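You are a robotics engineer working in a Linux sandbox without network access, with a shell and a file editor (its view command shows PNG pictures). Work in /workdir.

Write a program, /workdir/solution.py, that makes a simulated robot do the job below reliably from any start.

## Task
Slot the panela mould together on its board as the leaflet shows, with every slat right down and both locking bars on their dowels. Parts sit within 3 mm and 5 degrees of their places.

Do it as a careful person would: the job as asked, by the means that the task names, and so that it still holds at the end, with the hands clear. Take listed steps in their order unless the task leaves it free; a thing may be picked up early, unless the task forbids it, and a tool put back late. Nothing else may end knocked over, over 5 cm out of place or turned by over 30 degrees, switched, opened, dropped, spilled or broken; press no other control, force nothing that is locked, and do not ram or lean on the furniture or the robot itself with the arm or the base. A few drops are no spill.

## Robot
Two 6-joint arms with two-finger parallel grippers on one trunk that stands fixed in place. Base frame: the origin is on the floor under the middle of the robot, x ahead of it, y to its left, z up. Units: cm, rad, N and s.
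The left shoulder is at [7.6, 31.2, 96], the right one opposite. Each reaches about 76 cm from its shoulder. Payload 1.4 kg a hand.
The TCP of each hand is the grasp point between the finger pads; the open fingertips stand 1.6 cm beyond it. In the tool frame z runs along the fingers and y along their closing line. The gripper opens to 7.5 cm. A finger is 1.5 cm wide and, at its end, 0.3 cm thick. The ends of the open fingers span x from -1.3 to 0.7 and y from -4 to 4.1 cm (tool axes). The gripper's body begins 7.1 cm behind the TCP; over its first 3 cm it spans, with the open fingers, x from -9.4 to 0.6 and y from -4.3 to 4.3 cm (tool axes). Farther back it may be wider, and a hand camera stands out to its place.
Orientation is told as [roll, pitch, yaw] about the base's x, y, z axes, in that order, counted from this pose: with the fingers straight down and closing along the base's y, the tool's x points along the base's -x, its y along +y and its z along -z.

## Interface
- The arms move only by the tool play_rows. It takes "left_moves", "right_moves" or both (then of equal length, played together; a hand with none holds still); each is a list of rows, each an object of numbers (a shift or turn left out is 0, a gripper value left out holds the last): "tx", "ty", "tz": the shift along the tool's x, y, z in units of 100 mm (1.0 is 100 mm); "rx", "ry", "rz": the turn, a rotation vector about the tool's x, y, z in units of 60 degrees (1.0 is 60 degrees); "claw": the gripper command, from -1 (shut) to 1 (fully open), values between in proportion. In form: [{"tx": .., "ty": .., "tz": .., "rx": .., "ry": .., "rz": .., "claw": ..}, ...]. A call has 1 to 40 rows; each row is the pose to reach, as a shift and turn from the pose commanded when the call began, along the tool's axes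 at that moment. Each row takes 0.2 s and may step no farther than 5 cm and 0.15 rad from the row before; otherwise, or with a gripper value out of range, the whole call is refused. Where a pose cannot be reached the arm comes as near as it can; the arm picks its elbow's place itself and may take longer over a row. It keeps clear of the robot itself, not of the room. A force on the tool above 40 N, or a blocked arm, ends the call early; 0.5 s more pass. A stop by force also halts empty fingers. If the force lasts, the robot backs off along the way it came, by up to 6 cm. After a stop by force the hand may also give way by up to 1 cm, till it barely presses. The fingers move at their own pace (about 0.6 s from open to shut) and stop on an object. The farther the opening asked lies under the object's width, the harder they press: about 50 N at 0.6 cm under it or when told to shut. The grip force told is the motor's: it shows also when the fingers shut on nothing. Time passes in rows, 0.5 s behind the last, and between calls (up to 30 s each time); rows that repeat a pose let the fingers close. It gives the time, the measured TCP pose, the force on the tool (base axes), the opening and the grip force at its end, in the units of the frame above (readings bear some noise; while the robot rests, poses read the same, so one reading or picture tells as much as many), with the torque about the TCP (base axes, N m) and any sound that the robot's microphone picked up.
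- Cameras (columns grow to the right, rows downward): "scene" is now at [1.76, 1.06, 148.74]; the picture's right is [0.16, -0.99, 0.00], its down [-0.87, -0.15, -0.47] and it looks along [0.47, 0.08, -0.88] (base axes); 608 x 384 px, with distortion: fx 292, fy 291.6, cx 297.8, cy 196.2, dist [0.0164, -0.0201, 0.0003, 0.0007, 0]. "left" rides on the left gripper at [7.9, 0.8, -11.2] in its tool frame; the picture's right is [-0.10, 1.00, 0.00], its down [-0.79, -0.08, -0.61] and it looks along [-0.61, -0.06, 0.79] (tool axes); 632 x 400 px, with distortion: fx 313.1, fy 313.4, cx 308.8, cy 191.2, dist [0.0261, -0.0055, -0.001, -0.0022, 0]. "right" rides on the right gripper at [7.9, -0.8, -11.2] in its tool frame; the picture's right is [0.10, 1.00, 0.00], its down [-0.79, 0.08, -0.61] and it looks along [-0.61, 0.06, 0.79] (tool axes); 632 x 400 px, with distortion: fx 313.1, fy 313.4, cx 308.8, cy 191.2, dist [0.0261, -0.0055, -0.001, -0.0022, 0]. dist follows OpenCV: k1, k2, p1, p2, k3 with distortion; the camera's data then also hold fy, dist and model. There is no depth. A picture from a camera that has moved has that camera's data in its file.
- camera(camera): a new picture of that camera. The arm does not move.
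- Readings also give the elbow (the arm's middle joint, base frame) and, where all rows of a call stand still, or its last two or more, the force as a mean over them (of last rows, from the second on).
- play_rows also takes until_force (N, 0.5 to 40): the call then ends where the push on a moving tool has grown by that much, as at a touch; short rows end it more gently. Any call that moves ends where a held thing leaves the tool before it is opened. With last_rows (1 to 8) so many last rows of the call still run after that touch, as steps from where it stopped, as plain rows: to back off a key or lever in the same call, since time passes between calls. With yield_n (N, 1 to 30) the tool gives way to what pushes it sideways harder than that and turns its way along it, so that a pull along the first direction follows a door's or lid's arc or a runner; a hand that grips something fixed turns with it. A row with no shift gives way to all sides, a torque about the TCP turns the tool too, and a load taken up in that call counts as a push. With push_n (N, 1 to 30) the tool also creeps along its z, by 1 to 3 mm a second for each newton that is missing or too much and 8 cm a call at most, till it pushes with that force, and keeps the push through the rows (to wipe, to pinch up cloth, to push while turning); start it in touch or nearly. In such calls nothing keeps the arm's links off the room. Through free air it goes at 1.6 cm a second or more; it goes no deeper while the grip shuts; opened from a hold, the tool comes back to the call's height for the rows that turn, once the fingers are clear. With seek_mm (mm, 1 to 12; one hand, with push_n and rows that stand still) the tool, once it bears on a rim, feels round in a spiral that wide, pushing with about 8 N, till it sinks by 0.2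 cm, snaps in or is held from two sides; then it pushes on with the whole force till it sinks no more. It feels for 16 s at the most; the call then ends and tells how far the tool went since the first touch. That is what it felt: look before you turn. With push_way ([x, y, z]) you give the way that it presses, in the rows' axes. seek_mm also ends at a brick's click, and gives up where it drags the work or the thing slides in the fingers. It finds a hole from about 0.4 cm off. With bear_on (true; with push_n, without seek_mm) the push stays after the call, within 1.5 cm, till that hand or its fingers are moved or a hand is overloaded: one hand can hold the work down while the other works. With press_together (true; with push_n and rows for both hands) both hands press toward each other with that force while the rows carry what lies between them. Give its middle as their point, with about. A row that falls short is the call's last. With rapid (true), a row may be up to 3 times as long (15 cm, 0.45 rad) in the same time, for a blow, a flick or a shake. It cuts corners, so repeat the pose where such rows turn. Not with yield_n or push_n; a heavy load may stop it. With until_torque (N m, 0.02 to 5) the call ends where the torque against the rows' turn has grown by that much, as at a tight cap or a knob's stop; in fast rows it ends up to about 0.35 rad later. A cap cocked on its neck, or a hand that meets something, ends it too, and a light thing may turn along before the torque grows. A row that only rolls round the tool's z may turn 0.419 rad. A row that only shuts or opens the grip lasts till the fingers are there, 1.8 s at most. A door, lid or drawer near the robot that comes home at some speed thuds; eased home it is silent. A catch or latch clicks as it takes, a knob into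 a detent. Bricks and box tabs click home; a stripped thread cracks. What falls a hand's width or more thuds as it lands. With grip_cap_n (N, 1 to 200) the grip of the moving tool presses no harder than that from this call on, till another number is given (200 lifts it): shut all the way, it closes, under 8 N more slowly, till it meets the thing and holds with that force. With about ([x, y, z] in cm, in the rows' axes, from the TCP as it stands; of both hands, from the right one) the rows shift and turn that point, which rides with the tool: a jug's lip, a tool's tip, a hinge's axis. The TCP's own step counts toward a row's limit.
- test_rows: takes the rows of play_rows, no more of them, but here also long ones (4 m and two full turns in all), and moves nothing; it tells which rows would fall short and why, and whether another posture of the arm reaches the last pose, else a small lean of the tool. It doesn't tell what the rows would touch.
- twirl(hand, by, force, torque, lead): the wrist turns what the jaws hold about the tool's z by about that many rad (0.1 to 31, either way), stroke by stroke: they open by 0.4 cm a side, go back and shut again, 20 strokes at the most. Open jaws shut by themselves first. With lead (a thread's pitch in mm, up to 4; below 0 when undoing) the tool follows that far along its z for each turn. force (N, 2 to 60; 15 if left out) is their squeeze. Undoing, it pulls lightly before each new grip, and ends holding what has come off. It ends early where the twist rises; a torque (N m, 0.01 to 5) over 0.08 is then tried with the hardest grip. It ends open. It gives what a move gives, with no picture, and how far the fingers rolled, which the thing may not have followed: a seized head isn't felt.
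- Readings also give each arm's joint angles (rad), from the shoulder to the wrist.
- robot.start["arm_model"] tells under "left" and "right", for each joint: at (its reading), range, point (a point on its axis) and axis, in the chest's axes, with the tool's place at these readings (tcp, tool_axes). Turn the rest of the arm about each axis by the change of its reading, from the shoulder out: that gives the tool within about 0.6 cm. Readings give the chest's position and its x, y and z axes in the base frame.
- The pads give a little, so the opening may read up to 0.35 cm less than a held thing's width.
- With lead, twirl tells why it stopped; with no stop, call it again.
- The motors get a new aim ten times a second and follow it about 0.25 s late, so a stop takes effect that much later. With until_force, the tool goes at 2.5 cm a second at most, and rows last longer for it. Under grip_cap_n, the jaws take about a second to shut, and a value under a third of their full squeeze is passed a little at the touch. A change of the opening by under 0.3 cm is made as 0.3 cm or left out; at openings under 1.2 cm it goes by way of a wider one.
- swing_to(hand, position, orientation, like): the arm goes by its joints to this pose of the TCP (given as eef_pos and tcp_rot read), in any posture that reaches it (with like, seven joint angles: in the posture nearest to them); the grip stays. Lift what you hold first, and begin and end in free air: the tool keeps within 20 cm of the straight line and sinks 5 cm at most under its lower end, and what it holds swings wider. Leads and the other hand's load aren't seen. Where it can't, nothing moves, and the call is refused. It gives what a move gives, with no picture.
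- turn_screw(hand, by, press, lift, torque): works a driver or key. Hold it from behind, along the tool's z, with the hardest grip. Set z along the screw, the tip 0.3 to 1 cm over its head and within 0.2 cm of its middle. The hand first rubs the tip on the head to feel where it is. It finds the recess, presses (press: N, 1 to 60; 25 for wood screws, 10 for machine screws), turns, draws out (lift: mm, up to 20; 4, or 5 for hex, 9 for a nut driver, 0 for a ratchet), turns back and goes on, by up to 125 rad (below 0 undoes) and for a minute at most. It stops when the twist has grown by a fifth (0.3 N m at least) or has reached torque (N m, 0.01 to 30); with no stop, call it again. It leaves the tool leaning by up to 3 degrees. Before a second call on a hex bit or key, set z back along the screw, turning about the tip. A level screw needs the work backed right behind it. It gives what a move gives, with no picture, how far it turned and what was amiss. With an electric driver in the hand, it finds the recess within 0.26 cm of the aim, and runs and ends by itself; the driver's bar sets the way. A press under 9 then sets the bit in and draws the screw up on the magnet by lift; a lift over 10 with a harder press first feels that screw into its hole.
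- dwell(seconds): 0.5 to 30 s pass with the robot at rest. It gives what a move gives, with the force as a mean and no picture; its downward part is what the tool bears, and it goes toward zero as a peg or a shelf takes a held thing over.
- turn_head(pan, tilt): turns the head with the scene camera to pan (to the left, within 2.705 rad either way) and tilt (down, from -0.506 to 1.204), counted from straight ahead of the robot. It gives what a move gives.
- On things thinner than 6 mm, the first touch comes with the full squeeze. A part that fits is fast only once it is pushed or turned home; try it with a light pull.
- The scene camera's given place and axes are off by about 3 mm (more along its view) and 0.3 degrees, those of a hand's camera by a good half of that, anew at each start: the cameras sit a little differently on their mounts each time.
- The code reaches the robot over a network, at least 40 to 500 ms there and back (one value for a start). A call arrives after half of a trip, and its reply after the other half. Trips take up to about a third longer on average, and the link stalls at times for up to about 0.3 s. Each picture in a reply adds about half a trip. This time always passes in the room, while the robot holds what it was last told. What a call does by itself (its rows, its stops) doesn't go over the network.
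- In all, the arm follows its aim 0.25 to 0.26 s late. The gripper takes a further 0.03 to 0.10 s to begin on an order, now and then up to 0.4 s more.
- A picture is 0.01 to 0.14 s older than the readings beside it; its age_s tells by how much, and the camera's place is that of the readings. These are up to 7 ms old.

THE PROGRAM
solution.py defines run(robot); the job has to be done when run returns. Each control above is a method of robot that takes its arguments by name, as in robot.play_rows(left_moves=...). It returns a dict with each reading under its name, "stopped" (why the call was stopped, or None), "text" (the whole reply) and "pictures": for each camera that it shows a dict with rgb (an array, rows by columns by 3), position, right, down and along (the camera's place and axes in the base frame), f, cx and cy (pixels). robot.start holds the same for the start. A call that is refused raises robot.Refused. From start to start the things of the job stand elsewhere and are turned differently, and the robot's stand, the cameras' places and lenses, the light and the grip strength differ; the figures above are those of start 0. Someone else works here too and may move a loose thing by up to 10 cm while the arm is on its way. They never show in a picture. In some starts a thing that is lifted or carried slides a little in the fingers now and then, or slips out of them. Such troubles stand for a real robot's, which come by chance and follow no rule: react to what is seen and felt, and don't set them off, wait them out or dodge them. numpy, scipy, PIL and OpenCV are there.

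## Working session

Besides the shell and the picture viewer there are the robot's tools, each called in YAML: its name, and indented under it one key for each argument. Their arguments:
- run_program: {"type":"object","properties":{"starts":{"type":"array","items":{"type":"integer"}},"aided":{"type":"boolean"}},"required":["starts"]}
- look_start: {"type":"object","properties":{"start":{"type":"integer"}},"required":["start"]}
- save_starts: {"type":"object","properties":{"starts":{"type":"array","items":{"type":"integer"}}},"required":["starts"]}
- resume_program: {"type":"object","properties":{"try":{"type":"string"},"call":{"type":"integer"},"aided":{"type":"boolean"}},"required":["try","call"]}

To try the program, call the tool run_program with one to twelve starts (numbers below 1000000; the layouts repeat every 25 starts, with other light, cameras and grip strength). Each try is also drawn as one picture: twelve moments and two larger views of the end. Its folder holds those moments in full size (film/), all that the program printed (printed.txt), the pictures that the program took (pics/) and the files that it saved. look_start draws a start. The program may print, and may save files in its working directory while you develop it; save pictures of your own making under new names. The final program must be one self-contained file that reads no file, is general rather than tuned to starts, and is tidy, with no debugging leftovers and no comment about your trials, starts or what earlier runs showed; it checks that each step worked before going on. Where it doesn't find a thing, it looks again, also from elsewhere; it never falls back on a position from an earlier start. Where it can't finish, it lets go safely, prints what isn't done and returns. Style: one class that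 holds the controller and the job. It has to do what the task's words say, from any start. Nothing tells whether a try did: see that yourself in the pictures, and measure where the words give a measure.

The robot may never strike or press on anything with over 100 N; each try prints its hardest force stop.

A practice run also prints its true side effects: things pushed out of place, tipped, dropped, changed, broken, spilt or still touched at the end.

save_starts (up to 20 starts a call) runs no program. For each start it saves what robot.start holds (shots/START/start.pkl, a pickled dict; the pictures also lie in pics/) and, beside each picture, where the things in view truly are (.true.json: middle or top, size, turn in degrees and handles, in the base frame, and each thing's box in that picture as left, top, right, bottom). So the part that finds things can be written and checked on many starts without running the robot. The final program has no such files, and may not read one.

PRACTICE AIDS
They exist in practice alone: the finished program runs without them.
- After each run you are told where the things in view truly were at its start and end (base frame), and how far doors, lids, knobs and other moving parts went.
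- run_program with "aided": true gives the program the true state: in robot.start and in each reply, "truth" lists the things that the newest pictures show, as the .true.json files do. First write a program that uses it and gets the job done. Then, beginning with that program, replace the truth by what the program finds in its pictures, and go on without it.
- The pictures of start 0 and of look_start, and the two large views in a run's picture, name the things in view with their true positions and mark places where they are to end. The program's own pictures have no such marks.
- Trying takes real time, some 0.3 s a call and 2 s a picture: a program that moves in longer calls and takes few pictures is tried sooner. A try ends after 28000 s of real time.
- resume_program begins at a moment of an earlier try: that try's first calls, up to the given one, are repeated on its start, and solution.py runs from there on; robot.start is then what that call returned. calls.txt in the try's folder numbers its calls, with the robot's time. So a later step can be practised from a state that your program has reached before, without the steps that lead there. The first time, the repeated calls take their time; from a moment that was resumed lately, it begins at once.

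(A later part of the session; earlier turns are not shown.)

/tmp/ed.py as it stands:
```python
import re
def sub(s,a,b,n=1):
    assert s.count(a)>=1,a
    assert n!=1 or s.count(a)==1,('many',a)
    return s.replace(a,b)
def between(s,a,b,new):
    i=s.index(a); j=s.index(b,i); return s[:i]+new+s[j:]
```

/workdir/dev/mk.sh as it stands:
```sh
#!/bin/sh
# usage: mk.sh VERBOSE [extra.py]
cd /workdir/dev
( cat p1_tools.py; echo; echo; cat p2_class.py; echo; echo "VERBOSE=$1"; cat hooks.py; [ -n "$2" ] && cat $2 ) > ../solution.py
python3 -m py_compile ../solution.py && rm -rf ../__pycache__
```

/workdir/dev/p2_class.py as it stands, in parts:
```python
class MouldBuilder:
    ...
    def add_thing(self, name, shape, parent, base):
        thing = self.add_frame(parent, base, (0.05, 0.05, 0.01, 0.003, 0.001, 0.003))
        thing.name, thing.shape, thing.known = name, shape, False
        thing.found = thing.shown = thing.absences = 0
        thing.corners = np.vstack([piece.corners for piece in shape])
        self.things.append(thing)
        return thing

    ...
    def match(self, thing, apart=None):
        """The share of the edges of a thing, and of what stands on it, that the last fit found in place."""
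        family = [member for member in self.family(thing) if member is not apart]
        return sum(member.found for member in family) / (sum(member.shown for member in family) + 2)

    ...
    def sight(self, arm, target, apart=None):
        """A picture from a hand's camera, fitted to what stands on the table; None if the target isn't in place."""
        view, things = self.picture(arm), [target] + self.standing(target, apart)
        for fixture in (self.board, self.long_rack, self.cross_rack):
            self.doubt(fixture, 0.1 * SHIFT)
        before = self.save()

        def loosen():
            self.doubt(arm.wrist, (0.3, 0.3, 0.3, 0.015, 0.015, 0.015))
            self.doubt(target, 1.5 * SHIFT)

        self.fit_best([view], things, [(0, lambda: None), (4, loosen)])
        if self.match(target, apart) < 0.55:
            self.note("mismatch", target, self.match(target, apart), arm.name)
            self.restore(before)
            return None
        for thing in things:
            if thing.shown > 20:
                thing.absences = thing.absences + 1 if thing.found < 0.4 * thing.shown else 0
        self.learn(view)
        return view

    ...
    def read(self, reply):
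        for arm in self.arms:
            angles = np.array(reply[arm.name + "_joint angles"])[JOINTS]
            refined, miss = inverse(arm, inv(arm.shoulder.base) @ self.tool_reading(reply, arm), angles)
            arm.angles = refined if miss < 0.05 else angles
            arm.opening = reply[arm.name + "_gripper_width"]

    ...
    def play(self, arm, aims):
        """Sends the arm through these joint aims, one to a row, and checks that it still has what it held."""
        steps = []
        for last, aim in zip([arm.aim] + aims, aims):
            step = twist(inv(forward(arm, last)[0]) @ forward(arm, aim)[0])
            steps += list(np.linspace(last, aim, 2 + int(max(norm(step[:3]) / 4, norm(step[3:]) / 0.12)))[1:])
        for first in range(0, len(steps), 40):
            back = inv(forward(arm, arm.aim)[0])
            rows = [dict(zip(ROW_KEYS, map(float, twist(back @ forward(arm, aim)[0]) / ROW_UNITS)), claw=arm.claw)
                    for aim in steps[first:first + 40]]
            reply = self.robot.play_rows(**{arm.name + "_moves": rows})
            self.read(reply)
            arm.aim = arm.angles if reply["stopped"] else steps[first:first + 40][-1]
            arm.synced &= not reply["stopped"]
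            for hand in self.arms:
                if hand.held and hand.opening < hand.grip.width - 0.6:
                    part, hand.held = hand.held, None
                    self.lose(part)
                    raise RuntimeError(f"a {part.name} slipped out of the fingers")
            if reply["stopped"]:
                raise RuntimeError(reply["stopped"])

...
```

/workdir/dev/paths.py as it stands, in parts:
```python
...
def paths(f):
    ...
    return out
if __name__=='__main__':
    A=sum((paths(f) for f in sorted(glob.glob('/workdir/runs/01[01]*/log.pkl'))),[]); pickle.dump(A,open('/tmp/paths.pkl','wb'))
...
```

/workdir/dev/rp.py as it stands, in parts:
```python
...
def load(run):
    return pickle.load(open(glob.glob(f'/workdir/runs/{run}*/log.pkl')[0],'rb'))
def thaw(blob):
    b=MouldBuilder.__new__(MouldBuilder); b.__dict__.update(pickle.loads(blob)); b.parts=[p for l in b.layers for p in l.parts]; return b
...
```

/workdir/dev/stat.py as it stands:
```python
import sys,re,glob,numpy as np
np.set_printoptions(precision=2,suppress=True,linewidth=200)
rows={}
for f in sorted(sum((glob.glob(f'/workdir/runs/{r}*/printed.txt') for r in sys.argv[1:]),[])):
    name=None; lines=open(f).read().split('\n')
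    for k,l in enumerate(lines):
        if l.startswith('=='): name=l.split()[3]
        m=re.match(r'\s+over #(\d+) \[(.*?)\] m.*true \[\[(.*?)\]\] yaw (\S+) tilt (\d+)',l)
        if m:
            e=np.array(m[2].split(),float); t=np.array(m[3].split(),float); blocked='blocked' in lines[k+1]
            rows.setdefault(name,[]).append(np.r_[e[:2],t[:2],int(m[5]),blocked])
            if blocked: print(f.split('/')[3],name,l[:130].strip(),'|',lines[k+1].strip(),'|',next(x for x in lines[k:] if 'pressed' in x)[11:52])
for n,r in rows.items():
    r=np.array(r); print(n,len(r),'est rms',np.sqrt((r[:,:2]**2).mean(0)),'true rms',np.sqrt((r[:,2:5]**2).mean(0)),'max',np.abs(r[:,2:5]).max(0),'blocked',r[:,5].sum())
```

View /workdir/pics/o.png

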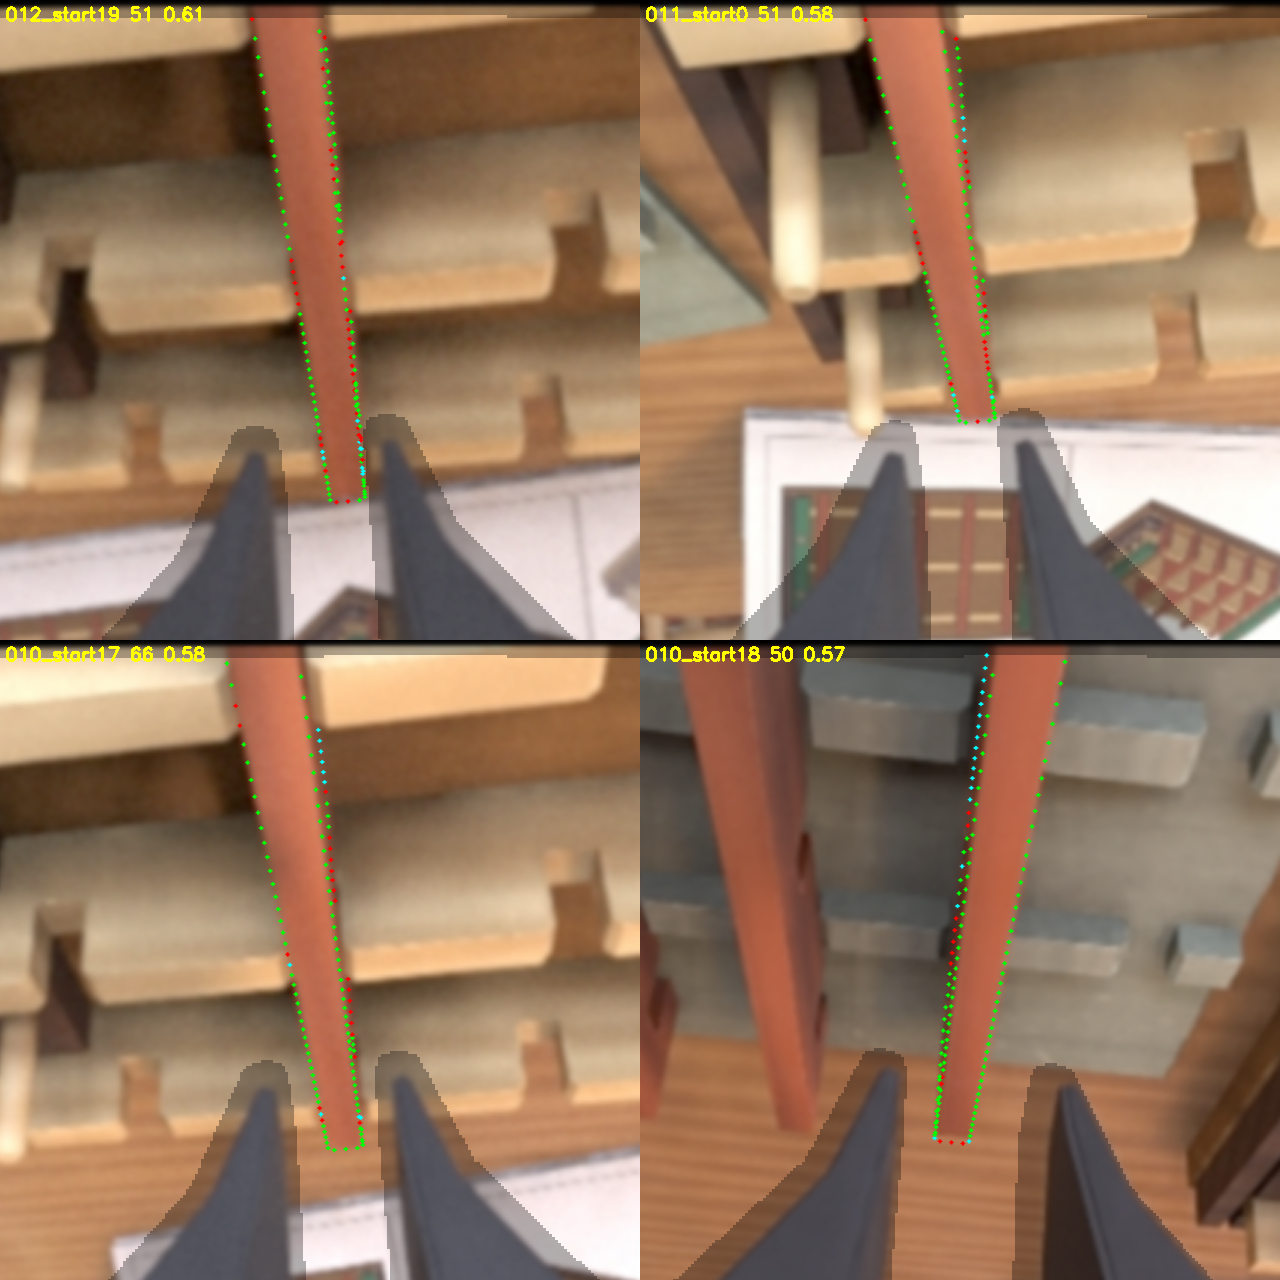

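```bash
cd /workdir/dev; cp ../solution.py final_24of24.py; cp p1_tools.py v5_tools.py; cp p2_class.py v5_class.py; cat > /tmp/e11.py <<'E'
exec(open('/tmp/ed.py').read())
s=open('p2_class.py').read()
s=sub(s,"thing.name, thing.shape, thing.known = name, shape, False","thing.name, thing.shape, thing.known, thing.seat = name, shape, False, None")
s=sub(s,"""        if self.match(target, apart) < 0.55:
""","""        # A slat seen edge-on shows few edges, so a good fit of the board or rack that it sits in backs it up.
        backed = target.seat and self.match(target.seat.fixture) > 0.65
        if self.match(target, apart) < (0.42 if backed else 0.55):
""")
open('p2_class.py','w').write(s)
E
python3 /tmp/e11.py; ./mk.sh 2
```

```text
(no output)
```

run_program:
  starts: [22,50412,83719,47]
  aided: true

```text
start 22: the program ran to its end; ended at 985 s after 541 calls; force stops 0; side effects: none; picture: runs/016_start22/film.png
truly, at the start (base frame, cm): mould board middle [58.1, 7.4, 78.4], turned -91.0 degrees; long slat middle [52.7, 40.7, 77.3], turned 5.0 degrees; long slat middle [53.0, 36.2, 77.3], turned 5.0 degrees; long slat middle [53.4, 31.7, 77.3], turned 5.0 degrees; cross slat middle [49.8, -17.4, 77.3], turned 16.0 degrees; cross slat middle [51.0, -21.7, 77.3], turned 16.0 degrees; cross slat middle [52.2, -26.0, 77.3], turned 16.0 degrees; cross slat middle [53.5, -30.4, 77.3], turned 16.0 degrees; cross slat middle [54.7, -34.7, 77.3], turned 16.0 degrees; locking bar middle [51.9, 49.6, 76.8], turned 5.0 degrees; locking bar middle [52.3, 45.2, 76.8], turned 5.0 degrees; cross slat rack middle [52.2, -26.0, 75.4], turned -74.0 degrees; long slat rack middle [52.7, 40.7, 75.4], turned -85.0 degrees
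truly, at the end (base frame, cm): mould board middle [58.1, 7.4, 78.4], turned -91.0 degrees; long slat middle [64.3, 7.4, 78.3], turned -91.0 degrees; long slat middle [58.1, 7.4, 78.3], turned -91.0 degrees; long slat middle [51.9, 7.5, 78.3], turned -91.0 degrees; cross slat middle [58.2, 18.2, 78.3], turned -1.0 degrees; cross slat middle [58.2, 12.8, 78.3], turned -1.0 degrees; cross slat middle [58.1, 7.4, 78.3], turned -1.0 degrees; cross slat middle [58.0, 2.0, 78.3], turned -1.0 degrees; cross slat middle [57.9, -3.3, 78.3], turned -1.0 degrees; locking bar middle [58.3, 20.4, 81.0], turned -1.0 degrees; locking bar middle [57.9, -5.7, 81.0], turned 0.0 degrees; long slat rack middle [52.7, 40.7, 75.4], turned -85.0 degrees; cross slat rack middle [52.2, -26.0, 75.4], turned -74.0 degrees
                                                                                                                                                                                                                                                                                                                                                                                                                                                                                                                                                                                                                                                                                                                                                                                                                                                                                                                                                                                                                                                                                                                                                                                                                                                                                                                                                                                                                                                                                                                                                                                                                                                     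                                                                                                                                                                                                                                                                                                                                                                                                                                                                                                                                                                                                                                                                                                                                                                                                                                                                                         
real 1365 t 984 calls 541 pics 145 seated [3, 5, 2]

start 50412: the program ran to its end; ended at 850 s after 496 calls; force stops 0; side effects: none; picture: runs/016_start50412/film.png
truly, at the start (base frame, cm): mould board middle [55.2, 7.7, 78.4], turned -87.0 degrees; long slat middle [52.9, 37.2, 77.3], turned 1.0 degrees; long slat middle [52.9, 32.7, 77.3], turned 1.0 degrees; long slat middle [53.0, 28.2, 77.3], turned 1.0 degrees; cross slat middle [54.8, -16.0, 77.3], turned -2.0 degrees; cross slat middle [54.6, -20.5, 77.3], turned -2.0 degrees; cross slat middle [54.5, -25.0, 77.3], turned -2.0 degrees; cross slat middle [54.3, -29.5, 77.3], turned -2.0 degrees; cross slat middle [54.2, -33.9, 77.3], turned -2.0 degrees; locking bar middle [52.8, 46.2, 76.8], turned 1.0 degrees; locking bar middle [52.8, 41.7, 76.8], turned 1.0 degrees; long slat rack middle [52.9, 37.2, 75.4], turned -89.0 degrees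; cross slat rack middle [54.5, -25.0, 75.4], turned -92.0 degrees
truly, at the end (base frame, cm): mould board middle [55.2, 7.7, 78.4], turned -87.0 degrees; long slat middle [61.4, 8.0, 78.3], turned -88.0 degrees; long slat middle [55.2, 7.7, 78.3], turned -88.0 degrees; long slat middle [49.0, 7.5, 78.3], turned -88.0 degrees; cross slat middle [54.7, 18.5, 78.3], turned 3.0 degrees; cross slat middle [54.9, 13.1, 78.3], turned 3.0 degrees; cross slat middle [55.2, 7.7, 78.3], turned 3.0 degrees; cross slat middle [55.4, 2.4, 78.3], turned 3.0 degrees; cross slat middle [55.6, -3.0, 78.3], turned 3.0 degrees; locking bar middle [54.6, 20.7, 81.0], turned 3.0 degrees; locking bar middle [55.8, -5.4, 81.0], turned 3.0 degrees; long slat rack middle [52.9, 37.2, 75.4], turned -89.0 degrees; cross slat rack middle [54.5, -25.0, 75.4], turned -92.0 degrees
                                                                                                                                                                                                                                                                                                                                                                                                                                                                                                                                                                                                                                                                                                                                                                                                                                                                                                                                                                                                                                                                                                                                                                                                                                                                                                                                                                                                                                                                                                                                                                                        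                                                                                                                                                                                                                                                                                                                                                                                                                                                                                                                                                                                                                                                                                                                                                                                                                                                                                                                                                      
real 1133 t 850 calls 496 pics 133 seated [3, 5, 2]

start 83719: the program ran to its end; ended at 938 s after 515 calls; force stops 0; side effects: none; picture: runs/016_start83719/film.png
truly, at the start (base frame, cm): mould board middle [58.5, 7.2, 78.4], turned -91.0 degrees; long slat middle [54.5, 40.8, 77.3], turned 9.0 degrees; long slat middle [55.2, 36.3, 77.3], turned 9.0 degrees; long slat middle [55.9, 31.9, 77.3], turned 9.0 degrees; cross slat middle [51.9, -15.6, 77.3], turned 3.0 degrees; cross slat middle [52.1, -20.1, 77.3], turned 3.0 degrees; cross slat middle [52.4, -24.6, 77.3], turned 3.0 degrees; cross slat middle [52.6, -29.1, 77.3], turned 3.0 degrees; cross slat middle [52.9, -33.5, 77.3], turned 3.0 degrees; locking bar middle [53.1, 49.7, 76.8], turned 9.0 degrees; locking bar middle [53.8, 45.2, 76.8], turned 9.0 degrees; long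 slat rack middle [54.5, 40.8, 75.4], turned -81.0 degrees; cross slat rack middle [52.4, -24.6, 75.4], turned -87.0 degrees
truly, at the end (base frame, cm): mould board middle [58.5, 7.2, 78.4], turned -91.0 degrees; long slat middle [64.7, 7.1, 78.3], turned -91.0 degrees; long slat middle [58.5, 7.3, 78.3], turned -91.0 degrees; long slat middle [52.3, 7.4, 78.3], turned -91.0 degrees; cross slat middle [58.7, 18.0, 78.3], turned -1.0 degrees; cross slat middle [58.6, 12.7, 78.3], turned -1.0 degrees; cross slat middle [58.5, 7.3, 78.3], turned -1.0 degrees; cross slat middle [58.4, 1.9, 78.3], turned -1.0 degrees; cross slat middle [58.3, -3.5, 78.3], turned -1.0 degrees; locking bar middle [58.7, 20.3, 81.0], turned -1.0 degrees; locking bar middle [58.3, -5.9, 81.0], turned -1.0 degrees; long slat rack middle [54.5, 40.8, 75.4], turned -81.0 degrees; cross slat rack middle [52.4, -24.6, 75.4], turned -87.0 degrees
                                                                                                                                                                                                                                                                                                                                                                                                                                                                                                                                                                                                                                                                                                                                                                                                                                                                                                                                                                                                                                                                                                                                                                                                                                                                                                                                                                                                                                                                                                                       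                                                                                                                                                                                                                                                                                                                                                                                                                                                                                                                                                                                                                                                                                                                                                                                                                                                                                                                                                                                                                       
real 1265 t 938 calls 515 pics 129 seated [3, 5, 2]

start 47: the program ran to its end; ended at 926 s after 583 calls; force stops 0; side effects: none; picture: runs/016_start47/film.png
truly, at the start (base frame, cm): mould board middle [58.1, 7.4, 78.4], turned -91.0 degrees; long slat middle [52.7, 40.7, 77.3], turned 5.0 degrees; long slat middle [53.0, 36.2, 77.3], turned 5.0 degrees; long slat middle [53.4, 31.7, 77.3], turned 5.0 degrees; cross slat middle [49.8, -17.4, 77.3], turned 16.0 degrees; cross slat middle [51.0, -21.7, 77.3], turned 16.0 degrees; cross slat middle [52.2, -26.0, 77.3], turned 16.0 degrees; cross slat middle [53.5, -30.4, 77.3], turned 16.0 degrees; cross slat middle [54.7, -34.7, 77.3], turned 16.0 degrees; locking bar middle [51.9, 49.6, 76.8], turned 5.0 degrees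; locking bar middle [52.3, 45.2, 76.8], turned 5.0 degrees; cross slat rack middle [52.2, -26.0, 75.4], turned -74.0 degrees; long slat rack middle [52.7, 40.7, 75.4], turned -85.0 degrees
truly, at the end (base frame, cm): mould board middle [58.1, 7.5, 78.4], turned -91.0 degrees; long slat middle [64.4, 7.3, 78.3], turned -91.0 degrees; long slat middle [58.2, 7.4, 78.3], turned -91.0 degrees; long slat middle [52.0, 7.5, 78.3], turned -91.0 degrees; cross slat middle [58.3, 18.3, 78.3], turned -1.0 degrees; cross slat middle [58.2, 12.9, 78.3], turned -1.0 degrees; cross slat middle [58.1, 7.5, 78.3], turned -1.0 degrees; cross slat middle [58.0, 2.1, 78.3], turned -1.0 degrees; cross slat middle [58.0, -3.3, 78.3], turned -1.0 degrees; locking bar middle [58.3, 20.6, 81.0], turned -1.0 degrees; locking bar middle [57.9, -5.7, 81.0], turned -1.0 degrees; long slat rack middle [52.7, 40.7, 75.4], turned -85.0 degrees; cross slat rack middle [52.2, -26.0, 75.4], turned -74.0 degrees
                                                                                                                                                                                                                                                                                                                                                                                                                                                                                                                                                                                                                                                                                                                                                                                                                                                                                                                                                                                                                                                                                                                                                                                                                                                                                                                                                                                                                                                      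                                                                                                                                                                                                                                                                                                                                                                                                                                                                                                                                                                                                                                                                                                                                                                                                                                                                                                                                                                                                                                            
real 1253 t 926 calls 583 pics 136 seated [3, 5, 2] #181:a cross slat slipped out of the fingers
```

```bash
cd /workdir/dev; python3 stat.py 016; python3 - <<'E'
import re,glob,numpy as np
for f in sorted(glob.glob('/workdir/runs/016*/printed.txt')):
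    head=''
    for l in open(f):
        if l.startswith('=='): head=l.strip()[:130]
        m=re.match(r'\s+settle #(\d+)\+(\d+) \[(.*?)\] -> \[(.*?)\] (\S+)',l)
        if m and int(m[2])>=6 and float(m[5])>0.35: print(f.split('/')[3],head[:125],'\n     ',l.strip()[:150])
E
```

```text
long 12 est rms [0.04 0.05] true rms [0.05 0.08 0.5 ] max [0.11 0.11 1.  ] blocked 0.0
cross 28 est rms [0.04 0.05] true rms [0.12 0.07 0.68] max [0.28 0.2  1.  ] blocked 0.0
locking 9 est rms [0.05 0.05] true rms [0.1  0.   0.75] max [0.19 0.01 1.  ] blocked 0.0
016_start22 == #280 t=522 cross slat by right to board [ 0.  0. 90.] grip [ -3.87   0.     1.91   0.   -40.     0.  ] cost 1.98 
      settle #303+6 [-0.02  0.1  -1.43 -0.26  0.33  0.29] -> [-0.15 -0.27 -0.65 -0.69  0.51  0.03] 0.40536017868557284
016_start47 == #227 t=390 cross slat by right to board [ 5.4  0.  90. ] grip [ -3.76   0.     1.97   0.   -35.     0.  ] cost 3.87 
      settle #249+6 [-0.31  0.27 -0.93 -0.27  0.02  0.55] -> [ 0.26  0.18  0.64  0.14 -1.38  0.14] 0.4177377884749722
016_start47 == #318 t=533 cross slat by right to board [ 0.  0. 90.] grip [ -3.98   0.     1.84   0.   -45.     0.  ] cost 2.34 
      settle #340+6 [-0.01  0.63  1.16  1.18 -1.51  0.5 ] -> [ 0.03  0.27  0.98  1.06 -0.95 -0.1 ] 0.48040414872442516
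016_start47 == #400 t=637 cross slat by right to board [ 5.4  0.  90. ] grip [ -3.76   0.     1.97   0.   -35.     0.  ] cost 1.11 
      settle #423+6 [-0.39  0.21 -1.01 -0.43  0.21  0.67] -> [ 0.08  0.13  0.83  0.12 -0.99 -0.05] 0.3705369565762817
016_start83719 == #262 t=471 cross slat by left to board [-5.4  0.  90. ] grip [ -3.51   0.     2.07   0.   -25.     0.  ] cost 0.69 
      settle #267+6 [ 0.04  0.38 -0.09 -0.41 -0.93  0.27] -> [-0.3   0.08 -0.35 -0.12 -0.45 -0.51] 0.3958794806684173
```

```bash
cd /workdir/dev; cat > /tmp/p3.py <<'E'
exec(open('/workdir/dev/paths.py').read().split("if __name__")[0])
np.set_printoptions(precision=3,suppress=True,linewidth=220)
f=glob.glob(f'/workdir/runs/{sys.argv[1]}/log.pkl')[0]; lo,hi=map(int,sys.argv[2].split('-'))
for x in paths(f):
    if lo<=x[1]<=hi: print(x[1],x[2][0],len(x[3])-1,'aim',x[3][-1],'aim-q',((x[3][-1]-x[4])*1000).round(0),x[6])
L=load(sys.argv[1]); b=thaw(L['end']); print([b.state[a.slot] for a in b.arms])
for n,k,kw,r in L['calls']:
    if lo<=n<=hi and k=='play_rows' and ('short' in r['text'] or 'reach' in r['text']): print(n,r['text'][:250].replace('\n',' | '))
E
python3 /tmp/p3.py 016_start47 336-358; sed -n '/^== #318/,/^== #3[5-9]/p' ../runs/016_start47/printed.txt | cut -c1-170; python3 - <<'E'
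import sys; sys.argv=['x']
exec(open('/workdir/dev/paths.py').read().split("if __name__")[0])
A=sum((paths(f) for f in sorted(glob.glob('/workdir/runs/01[26]*/log.pkl'))),[])
print(sorted((round(float(x[4][2]),3),round(float(x[3][-1,2]),3)) for x in A)[:40])
E
```

```text
== #318 t=533 cross slat by right to board [ 0.  0. 90.] grip [ -3.98   0.     1.84   0.   -45.     0.  ] cost 2.34 
  [77] #318 t=533 r sight<look lr0.85/25 bb0.75/26 ls0.80/52 ls0.92/52 ls0.91/56 cs0.62/19 cs0.83/57 lb0.63/6 lb0.28/7 cpu1.5
  [78] #320 t=542 r sight<look cr0.68/72 bb0.72/93 ls0.70/41 ls0.74/31 ls0.69/20 cs0.45/5 cs0.91/21 cs0.86/37 cs0.94/36 cpu0.4
  [79] #322 t=545 r sight<look cr0.73/116 bb0.79/89 ls0.62/16 ls0.61/19 ls0.56/13 cs0.80/53 cs0.92/50 cs0.86/44 cpu1.0
     settle #322+3 [ 0.18  0.11 -0.36  0.45 -0.93  0.49] -> [ 0.02 -0.03  0.21  0.04 -0.65  0.2 ] 0.16077283490950253
     settle #325+3 [ 0.02 -0.03 -0.39  0.04 -0.65  0.2 ] -> [ 0.07 -0.03  0.07 -0.19 -0.77  0.24] 0.11692236566675519
     settle #328+1 [ 0.08 -0.03 -0.53 -0.19 -0.77  0.24] -> [-0.06 -0.07  0.1  -0.31 -0.54  0.18] 0.12932807620949174
     settle #329+2 [-0.06 -0.07 -0.5  -0.31 -0.54  0.18] -> [-0.03  0.02  0.17  0.13 -0.77 -0.2 ] 0.14533365729647343
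   grip #332 cross slat 0.92 [-0.02  0.05  0.17]
  [80] #338 t=578 r sight<look lr0.70/6 bb0.75/86 ls0.90/79 ls0.87/94 ls0.93/68 cs0.84/23 cs0.86/25 cs0.80/53 cpu0.5
  [81] #339 t=578 l sight<look cr0.63/7 bb0.90/77 ls0.88/43 ls0.86/46 ls0.92/42 cs0.75/36 cs0.82/38 cs0.87/83 cpu0.4
     settle #340+6 [-0.01  0.63  1.16  1.18 -1.51  0.5 ] -> [ 0.03  0.27  0.98  1.06 -0.95 -0.1 ] 0.48040414872442516
     settle #347+1 [-0.19  0.24 -0.16  0.13 -0.2   0.24] -> [-0.   -0.1  -0.03 -0.45 -0.58 -0.09] 0.11032466898834405
  [82] #349 t=589 r sight<look bb0.69/50 ls0.70/65 ls0.84/79 ls0.91/90 cs0.87/25 cs0.90/40 cs0.87/83 cpu0.5
     settle #350+0 [ 0.01 -0.16 -0.22 -0.67 -0.57 -0.01] -> [ 0.01 -0.16 -0.22 -0.67 -0.57 -0.01] 0.18561837180414312
  [83] #350 t=589 l sight<look cr0.51/6 bb0.89/83 ls0.89/48 ls0.88/48 ls0.87/29 cs0.75/36 cs0.84/39 cs0.80/83 cs0.44/4 cpu0.5
     settle #350+8 [ 0.01 -0.16 -0.22 -0.67 -0.57 -0.01] -> [ 0.04  0.02  0.45 -0.05 -0.79 -0.13] 0.19175872876710673
  [84] #359 t=598 r sight<look bb0.67/51 ls0.75/58 ls0.82/71 ls0.91/95 cs0.83/24 cs0.88/42 cs0.80/83 cpu0.5
     settle #360+0 [ 0.07  0.02  0.46  0.05 -0.8  -0.08] -> [ 0.07  0.02  0.46  0.05 -0.8  -0.08] 0.20472695166037697
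  [85] #360 t=598 l sight<look cr0.40/3 bb0.88/84 ls0.89/50 ls0.86/50 ls0.84/28 cs0.81/38 cs0.84/44 cs0.82/76 cs0.34/4 cpu0.3
     settle #360+8 [ 0.07  0.02  0.46  0.05 -0.8  -0.08] -> [ 0.02  0.09  0.45  0.21 -0.63  0.02] 0.20530729317817487
  [86] #369 t=607 r sight<look bb0.63/52 ls0.74/58 ls0.81/72 ls0.90/100 cs0.82/24 cs0.88/42 cs0.82/76 cpu0.4
     settle #370+0 [ 0.03  0.09  0.46  0.23 -0.57  0.1 ] -> [ 0.03  0.09  0.46  0.23 -0.57  0.1 ] 0.20991480731894452
  [87] #370 t=607 l sight<look bb0.89/84 ls0.88/50 ls0.87/51 ls0.84/28 cs0.83/38 cs0.82/43 cs0.86/70 cs0.29/4 cpu0.3
     settle #370+8 [ 0.03  0.09  0.46  0.23 -0.57  0.1 ] -> [ 0.05  0.09  0.43  0.23 -0.63 -0.01] 0.2033688702725746
  [88] #379 t=616 r sight<look bb0.66/51 ls0.74/58 ls0.82/71 ls0.91/96 cs0.82/24 cs0.89/42 cs0.86/70 cpu0.5
     settle #380+0 [ 0.03  0.03  0.44  0.31 -0.6  -0.01] -> [ 0.03  0.03  0.44  0.31 -0.6  -0.01] 0.18377531301201863
  [89] #380 t=616 l sight<look bb0.89/84 ls0.89/50 ls0.87/51 ls0.82/28 cs0.86/39 cs0.85/44 cs0.83/77 cs0.23/4 cpu0.3
     settle #380+8 [ 0.03  0.03  0.44  0.31 -0.6  -0.01] -> [ 0.05  0.07  0.42  0.57 -0.62 -0.23] 0.19261085953514928
   over #388 [-0.04 -0.05  1.94 -0.57  0.62  0.23] m0.83/77 true [[-0.1 -0.   1.9]] yaw 90.0 tilt 1
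     settle #388+0 [ 0.06  0.07  0.07  0.57 -0.62 -0.23] -> [ 0.06  0.07  0.07  0.57 -0.62 -0.23] 0.10493346148175184
     settle #388+2 [ 0.06  0.07 -0.33  0.57 -0.62 -0.23] -> [ 0.03  0.1   0.68  0.67 -0.94  0.2 ] 0.29510108670632956
     settle #390+2 [ 0.03  0.1   0.28  0.67 -0.94  0.2 ] -> [ 0.01  0.08  0.21  0.41 -0.92  0.42] 0.13384150100868272
  [90] #394 t=630 r sight<look bb0.84/47 ls0.69/18 ls0.70/22 ls0.73/68 cs0.77/19 cs0.85/38 cs0.83/77 cpu1.2
   pressed #395 [ 0.16  0.06 -0.04 -0.54  0.1  -0.31] m0.85/34 true [[0.1 0.1 0. ]] yaw 90.0 tilt 1
  [91] #395 t=630 l sight<look bb0.81/80 ls0.89/61 ls0.82/58 ls0.85/24 cs0.85/39 cs0.90/45 cs0.85/34 cpu0.4
  [92] #399 t=637 r sight<look lr0.61/6 bb0.60/74 ls0.87/87 ls0.84/92 ls0.94/57 cs0.81/20 cs0.78/26 cs0.85/34 cpu0.6
   released #400 [ 0.13 -0.03 -0.02 -0.98 -0.   -0.09] m0.87/48 true [[0.1 0.  0. ]] yaw 90.0 tilt 0
== #400 t=637 cross slat by right to board [ 5.4  0.  90. ] grip [ -3.76   0.     1.97   0.   -35.     0.  ] cost 1.11 
  [93] #400 t=637 l sight<look cr0.63/7 bb0.85/102 ls0.90/60 ls0.90/50 ls0.89/42 cs0.83/38 cs0.88/40 cs0.87/48 cpu1.5
  [94] #402 t=646 r sight<look cr0.67/118 bb0.81/75 ls0.80/36 ls0.78/25 ls0.53/8 cs0.52/5 cs0.56/6 cs0.90/22 cs0.85/40 cpu0.4
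  [95] #404 t=649 r sight<look cr0.65/120 bb0.82/69 ls0.71/30 ls0.73/20 ls0.42/4 cs0.75/56 cs0.87/49 cpu0.9
     settle #404+3 [ 0.18  0.1  -0.29  0.21 -0.9   0.15] -> [ 0.13  0.03  0.15 -0.18 -0.61 -0.05] 0.1778267213990816
     settle #407+2 [ 0.13  0.03 -0.45 -0.18 -0.61 -0.05] -> [-0.01 -0.    0.19 -0.58 -0.5   0.17] 0.15214934859511567
     settle #409+2 [-0.   -0.01 -0.41 -0.58 -0.5   0.17] -> [ 0.06  0.04  0.17 -0.51 -0.67 -0.17] 0.1605412290482794
     settle #411+3 [ 0.07  0.04 -0.43 -0.51 -0.67 -0.17] -> [-0.06  0.07  0.11 -0.63 -0.62  0.02] 0.14193003901867238
   grip #415 cross slat 0.92 [-0.08  0.04  0.1 ]
  [96] #421 t=674 r sight<look cr0.70/8 bb0.65/84 ls0.92/68 ls0.87/86 ls0.89/98 cs0.84/19 cs0.83/29 cs0.86/27 cs0.75/56 cpu0.5
  [97] #422 t=674 l sight<look cr0.67/12 bb0.92/26 ls0.89/45 ls0.85/45 ls0.92/40 cs0.73/15 cs0.81/43 cs0.87/32 cs0.86/106 cpu0.4
     settle #423+6 [-0.39  0.21 -1.01 -0.43  0.21  0.67] -> [ 0.08  0.13  0.83  0.12 -0.99 -0.05] 0.3705369565762817
     settle #430+0 [ 0.01  0.14 -0.11  0.   -0.62  0.3 ] -> [ 0.01  0.14 -0.11  0.   -0.62  0.3 ] 0.1545685198477548
  [98] #431 t=684 r sight<look cr0.64/8 bb0.72/78 ls0.90/62 ls0.86/79 ls0.95/100 cs0.81/16 cs0.87/30 cs0.62/30 cs0.86/106 cpu0.5
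     settle #432+0 [-0.02  0.06 -0.36 -0.02 -0.54  0.29] -> [-0.02  0.06 -0.36 -0.02 -0.54  0.29] 0.16101035910953668
  [99] #432 t=684 l sight<look cr0.68/9 bb0.66/13 ls0.93/45 ls0.81/39 ls0.88/31 cs0.78/15 cs0.79/40 cs0.84/31 cs0.75/81 cpu0.5
     settle #432+8 [-0.02  0.06 -0.36 -0.02 -0.54  0.29] -> [ 0.03  0.15  0.58  0.48 -0.85  0.09] 0.2816482681613415
   over #440 [-0.01 -0.14  1.77 -0.48  0.85 -0.09] m0.75/81 true [[-0.01 -0.    2.7 ]] yaw 90.0 tilt 1
     settle #440+1 [ 0.04  0.15  0.23  0.48 -0.85  0.09] -> [ 0.05  0.04  0.2   0.29 -0.85 -0.04] 0.1126540105062807
     settle #441+0 [ 0.06  0.04 -0.2   0.29 -0.85 -0.04] -> [ 0.06  0.04 -0.2   0.29 -0.85 -0.04] 0.11845769604481485
     settle #441+2 [ 0.06  0.05 -0.6   0.29 -0.85 -0.04] -> [ 0.08  0.17  0.65  0.51 -1.31  0.03] 0.3277831131974281
  [100] #445 t=698 r sight<look cr0.63/4 bb0.76/88 ls0.78/46 ls0.89/68 ls0.83/102 cs0.80/11 cs0.88/25 cs0.88/29 cs0.75/81 cpu0.5
   pressed #446 [ 0.17 -0.04  0.01 -0.07 -0.41 -0.23] m0.86/39 true [[0.09 0.   0.1 ]] yaw 90.0 tilt 0
  [101] #446 t=698 l sight<look cr0.69/7 bb0.78/26 ls0.93/54 ls0.87/43 ls0.92/30 cs0.77/13 cs0.81/41 cs0.85/25 cs0.86/39 cpu0.3
  [102] #450 t=705 r sight<look cr0.51/6 bb0.85/87 ls0.88/75 ls0.85/93 ls0.95/73 cs0.76/21 cs0.85/28 cs0.83/23 cs0.86/39 cpu0.5
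   released #451 [ 0.06 -0.01 -0.01  0.36  0.   -0.13] m0.82/42 true [[0.09 0.   0.  ]] yaw 90.0 tilt 0
== #451 t=705 cross slat by right to board [10.8  0.  90. ] grip [ -3.63   0.     2.02   0.   -30.     0.  ] cost 1.28 
  [103] #451 t=705 l sight<look cr0.64/20 bb0.80/40 ls0.95/54 ls0.88/49 ls0.89/43 cs0.77/13 cs0.82/41 cs0.88/26 cs0.82/42 cpu1.6
  [104] #453 t=713 r sight<look cr0.68/124 bb0.78/61 ls0.85/28 ls0.85/18 cs0.45/5 cs0.63/10 cs0.83/22 cpu0.3
  [105] #455 t=715 r sight<look cr0.65/117 bb0.85/50 ls0.77/23 ls0.80/17 cs0.67/8 cs0.84/55 cpu0.3
     settle #455+5 [ 0.26  0.11 -0.39  0.72 -0.68  0.18] -> [-0.01  0.06 -0.08  0.1   0.05  0.07] 0.08013583026259981
     settle #460+1 [-0.02  0.06 -0.68  0.1   0.05  0.07] -> [-0.1   0.07  0.17 -0.41 -0.07  0.44] 0.1766886702614054
     settle #461+2 [-0.1   0.07 -0.43 -0.41 -0.07  0.44] -> [ 0.12 -0.08  0.2  -0.68 -0.76 -0.34] 0.22161731791462141
     settle #463+3 [ 0.13 -0.08 -0.4  -0.68 -0.76 -0.34] -> [ 0.02  0.08  0.19 -0.45 -0.76  0.29] 0.17591616657735087
   grip #467 cross slat 0.92 [-0.07  0.13  0.15]
  [106] #472 t=740 r sight<look cr0.77/13 bb0.84/52 ls0.90/71 ls0.86/69 ls0.94/71 cs0.80/12 cs0.80/24 cs0.75/31 cs0.83/29 cs0.84/55 cpu0.5
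  [107] #473 t=740 l sight<look cr0.58/23 bb0.76/35 ls0.88/48 ls0.85/42 ls0.88/40 cs0.85/22 cs0.81/34 cs0.86/27 cs0.86/107 cpu0.4
     settle #474+6 [-0.15  0.08 -0.49 -0.34  0.09  0.3 ] -> [ 0.13  0.08  0.42 -0.07 -1.02  0.12] 0.23295953331613792
     settle #481+6 [-0.2   0.26 -0.61 -0.16 -0.04  0.3 ] -> [ 0.1   0.18  0.36  0.13 -0.73  0.04] 0.2539412546363781
  [108] #488 t=756 r sight<look cr0.75/20 bb0.79/45 ls0.92/56 ls0.85/60 ls0.94/76 cs0.75/8 cs0.82/16 cs0.76/37 cs0.89/40 cs0.86/107 cpu0.5
     settle #489+0 [ 0.1   0.09  0.19  0.3  -0.7   0.08] -> [ 0.1   0.09  0.19  0.3  -0.7   0.08] 0.15749762097461983
  [109] #489 t=756 l sight<look cr0.73/22 bb0.41/7 ls0.90/38 ls0.86/35 ls0.87/32 cs0.85/22 cs0.86/36 cs0.83/28 cs0.86/88 cpu0.3
     settle #489+8 [ 0.1   0.09  0.19  0.3  -0.7   0.08] -> [ 0.09  0.05  0.24  0.1  -0.58  0.08] 0.14136301267920315
   over #497 [-0.07 -0.05  2.12 -0.1   0.58 -0.08] m0.86/88 true [[-0.01 -0.1   2.2 ]] yaw 90.0 tilt 1
     settle #497+0 [ 0.09  0.05 -0.11  0.1  -0.58  0.08] -> [ 0.09  0.05 -0.11  0.1  -0.58  0.08] 0.11807209257748547
     settle #497+2 [ 0.09  0.05 -0.51  0.1  -0.58  0.08] -> [ 0.08  0.12  0.43  0.44 -0.94  0.  ] 0.23391682602312225
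     settle #499+2 [ 0.09  0.13  0.03  0.44 -0.94  0.  ] -> [ 0.05 -0.02 -0.02  0.11 -0.79  0.37] 0.08051346232931687
  [110] #503 t=770 r sight<look cr0.81/21 bb0.81/62 ls0.80/46 ls0.86/57 ls0.95/77 cs0.75/7 cs0.79/11 cs0.61/27 cs0.89/36 cs0.86/88 cpu0.6
   pressed #504 [ 0.14 -0.   -0.03 -0.34 -0.01  0.09] m0.83/39 true [[ 0.09 -0.    0.  ]] yaw 90.0 tilt 0
  [111] #504 t=770 l sight<look cr0.59/21 bb0.67/9 ls0.92/43 ls0.84/40 ls0.87/33 cs0.85/21 cs0.85/36 cs0.80/24 cs0.83/39 cpu0.3
  [112] #508 t=777 r sight<look cr0.74/12 bb0.78/57 ls0.90/70 ls0.88/77 ls0.95/66 cs0.80/12 cs0.78/24 cs0.82/32 cs0.85/28 cs0.83/39 cpu0.5
   released #509 [ 0.08  0.02 -0.    0.55  0.02 -0.17] m0.82/41 true [[ 0.09 -0.    0.  ]] yaw 90.0 tilt 0
== #509 t=777 locking bar by left to board [13.1  0.  90. ] grip [ -2.77   0.     1.01   0.   -40.     0.  ] cost 1.93 
  [113] #509 t=777 l sight<look cr0.65/43 bb0.58/15 ls0.90/43 ls0.88/41 ls0.88/38 cs0.83/20 cs0.87/35 cs0.82/25 cs0.82/41 cpu1.6
  [114] #512 t=788 l sight<look lr0.74/64 bb0.85/32 ls0.63/11 cs0.64/4 lb0.93/33 lb0.81/34 cpu0.3
  [115] #514 t=790 l sight<look lr0.65/83 bb0.79/23 ls0.47/7 lb0.94/47 lb0.90/40 cpu0.3
     settle #514+1 [ 0.29  0.15 -0.27  0.22 -0.7   0.07] -> [ 0.04  0.02  0.07 -0.12 -0.13  0.25] 0.07259855247130023
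     settle #515+1 [ 0.05  0.02 -0.53 -0.12 -0.13  0.25] -> [-0.06  0.02 -0.03 -0.2  -0.01  0.24] 0.07180092270002612
     settle #516+1 [-0.06  0.02 -0.43 -0.2  -0.01  0.24] -> [-0.1  -0.03  0.01 -0.11 -0.02  0.25] 0.11047424268631328
     settle #517+1 [-0.1  -0.03 -0.39 -0.11 -0.02  0.25] -> [ 0.12  0.04  0.02 -0.03 -0.6   0.25] 0.1378297448881791
   grip #519 locking bar 1.73 [0.11 0.02 0.03]
  [116] #524 t=820 l sight<look cr0.78/15 bb0.82/29 ls0.89/63 ls0.90/58 ls0.71/5 cs0.79/13 cs0.81/22 cs0.87/24 cs0.67/26 lb0.94/47 cpu0.4
  [117] #525 t=820 r sight<look lr0.75/7 cr0.78/15 bb0.89/76 ls0.85/26 ls0.84/16 ls0.85/18 cs0.57/8 cs0.27/4 cs0.39/4 cs0.73/14 cs0.77/19 lb0.91/60 cpu0.4
     settle #526+3 [ 0.21 -0.19  0.17 -0.51 -0.63 -0.18] -> [ 0.02 -0.08  0.34 -0.5  -0.1   0.2 ] 0.15903860818966103
  [118] #530 t=826 l sight<look cr0.79/24 bb0.77/11 ls0.91/55 ls0.90/50 ls0.95/52 cs0.72/9 cs0.81/21 cs0.87/25 cs0.78/20 lb0.91/60 cpu0.5
     settle #531+0 [ 0.09 -0.02  0.27 -0.53 -0.23  0.32] -> [ 0.09 -0.02  0.27 -0.53 -0.23  0.32] 0.14403437097617766
  [119] #531 t=826 r sight<look lr0.72/7 cr0.80/14 bb0.88/71 ls0.88/26 ls0.77/10 ls0.83/11 cs0.40/5 cs0.60/7 cs0.60/10 cs0.28/3 cs0.77/19 lb0.90/65 cpu0.3
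     settle #531+1 [ 0.09 -0.02  0.27 -0.53 -0.23  0.32] -> [-0.01 -0.   -0.09 -0.05  0.14  0.05] 0.03762807137674587
   over #532 [ 0.   -0.    2.54  0.05 -0.14 -0.05] m0.90/65 true [[-0.07 -0.    2.2 ]] yaw 90.0 tilt 1
     settle #532+2 [-0.01 -0.   -0.44 -0.05  0.14  0.05] -> [ 0.09 -0.09  0.22 -0.58 -0.23  0.11] 0.15799868757522856
     settle #534+1 [ 0.09 -0.1  -0.18 -0.58 -0.23  0.11] -> [ 0.   -0.08 -0.02 -0.37 -0.19 -0.23] 0.08118566563395296
     settle #535+1 [ 0.   -0.08 -0.42 -0.37 -0.19 -0.23] -> [ 0.02  0.09 -0.08 -0.29 -0.31 -0.04] 0.09537219380910285
  [120] #538 t=834 l sight<look cr0.77/35 bb0.76/35 ls0.82/50 ls0.91/46 ls0.94/49 cs0.75/7 cs0.77/16 cs0.88/30 cs0.87/22 lb0.90/65 cpu0.5
   pressed #539 [-0.01 -0.04  0.01  0.12  0.05  0.13] m0.91/56 true [[ 0.03 -0.1   0.  ]] yaw 90.0 tilt 0
  [121] #539 t=834 r sight<look lr0.60/7 cr0.72/15 bb0.83/62 ls0.82/27 ls0.73/6 ls0.68/4 cs0.39/4 cs0.60/5 cs0.69/8 cs0.62/10 cs0.71/8 lb0.91/56 cpu0.3
  [122] #543 t=840 l sight<look cr0.71/10 bb0.84/22 ls0.90/68 ls0.89/51 cs0.64/4 cs0.80/14 cs0.81/18 cs0.84/18 cs0.66/19 lb0.91/56 cpu0.4
   released #544 [-0.05 -0.04 -0.02  0.37  0.06  0.18] m0.92/57 true [[ 0.03 -0.1   0.  ]] yaw 90.0 tilt 0
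== #544 t=840 locking bar by left to board [-13.1   0.   90. ] grip [ -0.28   0.     1.2    0.   -20.     0.  ] cost 0.03 
  [123] #544 t=840 r sight<look lr0.78/8 cr0.80/14 bb0.84/68 ls0.87/27 ls0.83/14 ls0.89/17 cs0.58/10 cs0.78/11 cs0.71/14 cs0.74/14 cs0.72/9 lb0.92/57 cpu1.5
  [124] #547 t=851 l sight<look lr0.70/65 bb0.70/9 lb0.92/41 cpu0.2
  [125] #549 t=853 l sight<look lr0.71/65 lb0.91/41 cpu0.2
     settle #549+1 [ 0.15  0.06 -0.56 -0.04 -0.67  0.01] -> [ 0.08  0.02  0.08 -0.04 -0.73  0.01] 0.11681731225770955
     settle #550+1 [ 0.08  0.02 -0.52 -0.04 -0.73  0.01] -> [-0.01 -0.    0.07 -0.04 -0.67 -0.05] 0.07685266319656486
     settle #551+1 [-0.   -0.   -0.33 -0.04 -0.67 -0.05] -> [-0.04 -0.03  0.02 -0.04 -0.67 -0.05] 0.07816482628445831
     settle #552+1 [-0.04 -0.03 -0.38 -0.04 -0.67 -0.05] -> [ 0.03 -0.02 -0.04 -0.04 -0.67 -0.05] 0.07675180203895263
   grip #554 locking bar 1.7 [ 0.08 -0.01  0.12]
  [126] #558 t=871 l sight<look lr0.57/43 bb0.80/8 ls0.89/60 ls0.92/49 cs0.68/8 cs0.78/27 cs0.86/28 cs0.88/20 cs0.75/7 lb0.91/41 cpu0.4
  [127] #559 t=871 r sight<look lr0.80/52 bb0.69/20 ls0.84/39 ls0.85/37 ls0.90/25 cs0.82/22 cs0.87/32 cs0.78/21 lb0.92/55 cpu0.4
     settle #560+1 [ 0.2  -0.23 -0.12 -0.35 -0.55 -0.  ] -> [-0.05 -0.05  0.02  0.01  0.06  0.12] 0.07318531430821601
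  [128] #562 t=875 l sight<look lr0.62/40 bb0.80/8 ls0.86/58 ls0.89/56 ls0.92/22 cs0.73/9 cs0.83/29 cs0.88/27 cs0.80/15 cs0.68/4 lb0.92/55 cpu0.4
     settle #563+0 [-0.05 -0.09 -0.11 -0.06  0.04  0.1 ] -> [-0.05 -0.09 -0.11 -0.06  0.04  0.1 ] 0.1108717114480047
   over #563 [ 0.05  0.09  2.56  0.06 -0.04 -0.1 ] m0.87/53 true [[0.07 0.   2.6 ]] yaw 90.0 tilt 0
  [129] #563 t=875 r sight<look lr0.84/51 bb0.52/20 ls0.85/39 ls0.88/36 ls0.87/26 cs0.86/22 cs0.88/32 cs0.72/21 lb0.87/53 cpu0.3
     settle #563+2 [-0.05 -0.09 -0.46 -0.06  0.04  0.1 ] -> [ 0.1  -0.02  0.17  0.27 -0.57 -0.12] 0.12381350573838347
     settle #565+1 [ 0.1  -0.02 -0.23  0.27 -0.57 -0.12] -> [-0.01 -0.01 -0.08  0.16 -0.51 -0.15] 0.03954333091299847
     settle #566+1 [-0.01 -0.01 -0.48  0.16 -0.51 -0.15] -> [-0.   -0.02 -0.1   0.16 -0.51 -0.15] 0.04892322423902938
  [130] #569 t=883 l sight<look lr0.61/40 bb0.90/21 ls0.79/51 ls0.90/57 ls0.92/41 cs0.56/11 cs0.86/31 cs0.88/25 cs0.83/11 lb0.87/53 cpu0.5
   pressed #570 [ 0.    0.01  0.08 -0.16  0.58  0.32] m0.83/44 true [[-0.03  0.    0.1 ]] yaw 90.0 tilt 1
  [131] #570 t=883 r sight<look lr0.81/44 bb0.58/11 ls0.90/33 ls0.85/30 ls0.89/22 cs0.84/21 cs0.86/32 cs0.73/21 lb0.83/44 cpu0.4
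  [132] #574 t=889 l sight<look lr0.63/44 bb0.81/19 ls0.89/72 ls0.92/69 cs0.78/21 cs0.85/24 cs0.82/27 cs0.80/22 cs0.78/12 lb0.66/4 lb0.83/44 cpu0.5
   released #575 [-0.05  0.02 -0.02 -0.16  0.02  0.19] m0.84/58 true [[-0.03  0.    0.  ]] yaw 90.0 tilt 0
  [133] #575 t=889 r sight<look lr0.82/57 bb0.59/10 ls0.84/33 ls0.85/32 ls0.88/23 cs0.81/22 cs0.86/33 cs0.78/21 lb0.84/58 cpu0.4
  [134] #579 t=908 l sight<inspect cr0.81/22 bb0.85/87 ls0.90/32 ls0.88/32 ls0.88/26 cs0.75/11 cs0.82/16 cs0.80/14 cs0.66/13 cs0.63/15 lb0.74/20 lb0.86/35 cpu0.6
  [135] #581 t=914 r sight<inspect lr0.78/24 bb0.86/95 ls0.94/61 ls0.90/54 ls0.89/49 cs0.67/26 cs0.83/31 cs0.78/29 cs0.76/30 cs0.63/15 lb0.81/57 lb0.82/53 cpu1.5
                                                                                                                                                                          
real 1253 t 926 calls 583 pics 136 seated [3, 5, 2] #181:a cross slat slipped out of the fingersTraceback (most recent call last):
  File "/tmp/p3.py", line 4, in <module>
    for x in paths(f):
             ~~~~~^^^
  File "<string>", line 3, in paths
  File "<string>", line 9, in thaw
AttributeError: Can't get attribute 'Refused' on <module '__main__' from '/tmp/p3.py'>
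Traceback (most recent call last):
  File "<stdin>", line 3, in <module>
  File "<stdin>", line 3, in <genexpr>
  File "<string>", line 3, in paths
  File "<string>", line 9, in thaw
AttributeError: Can't get attribute 'Refused' on <module '__main__' from '<stdin>'>
```

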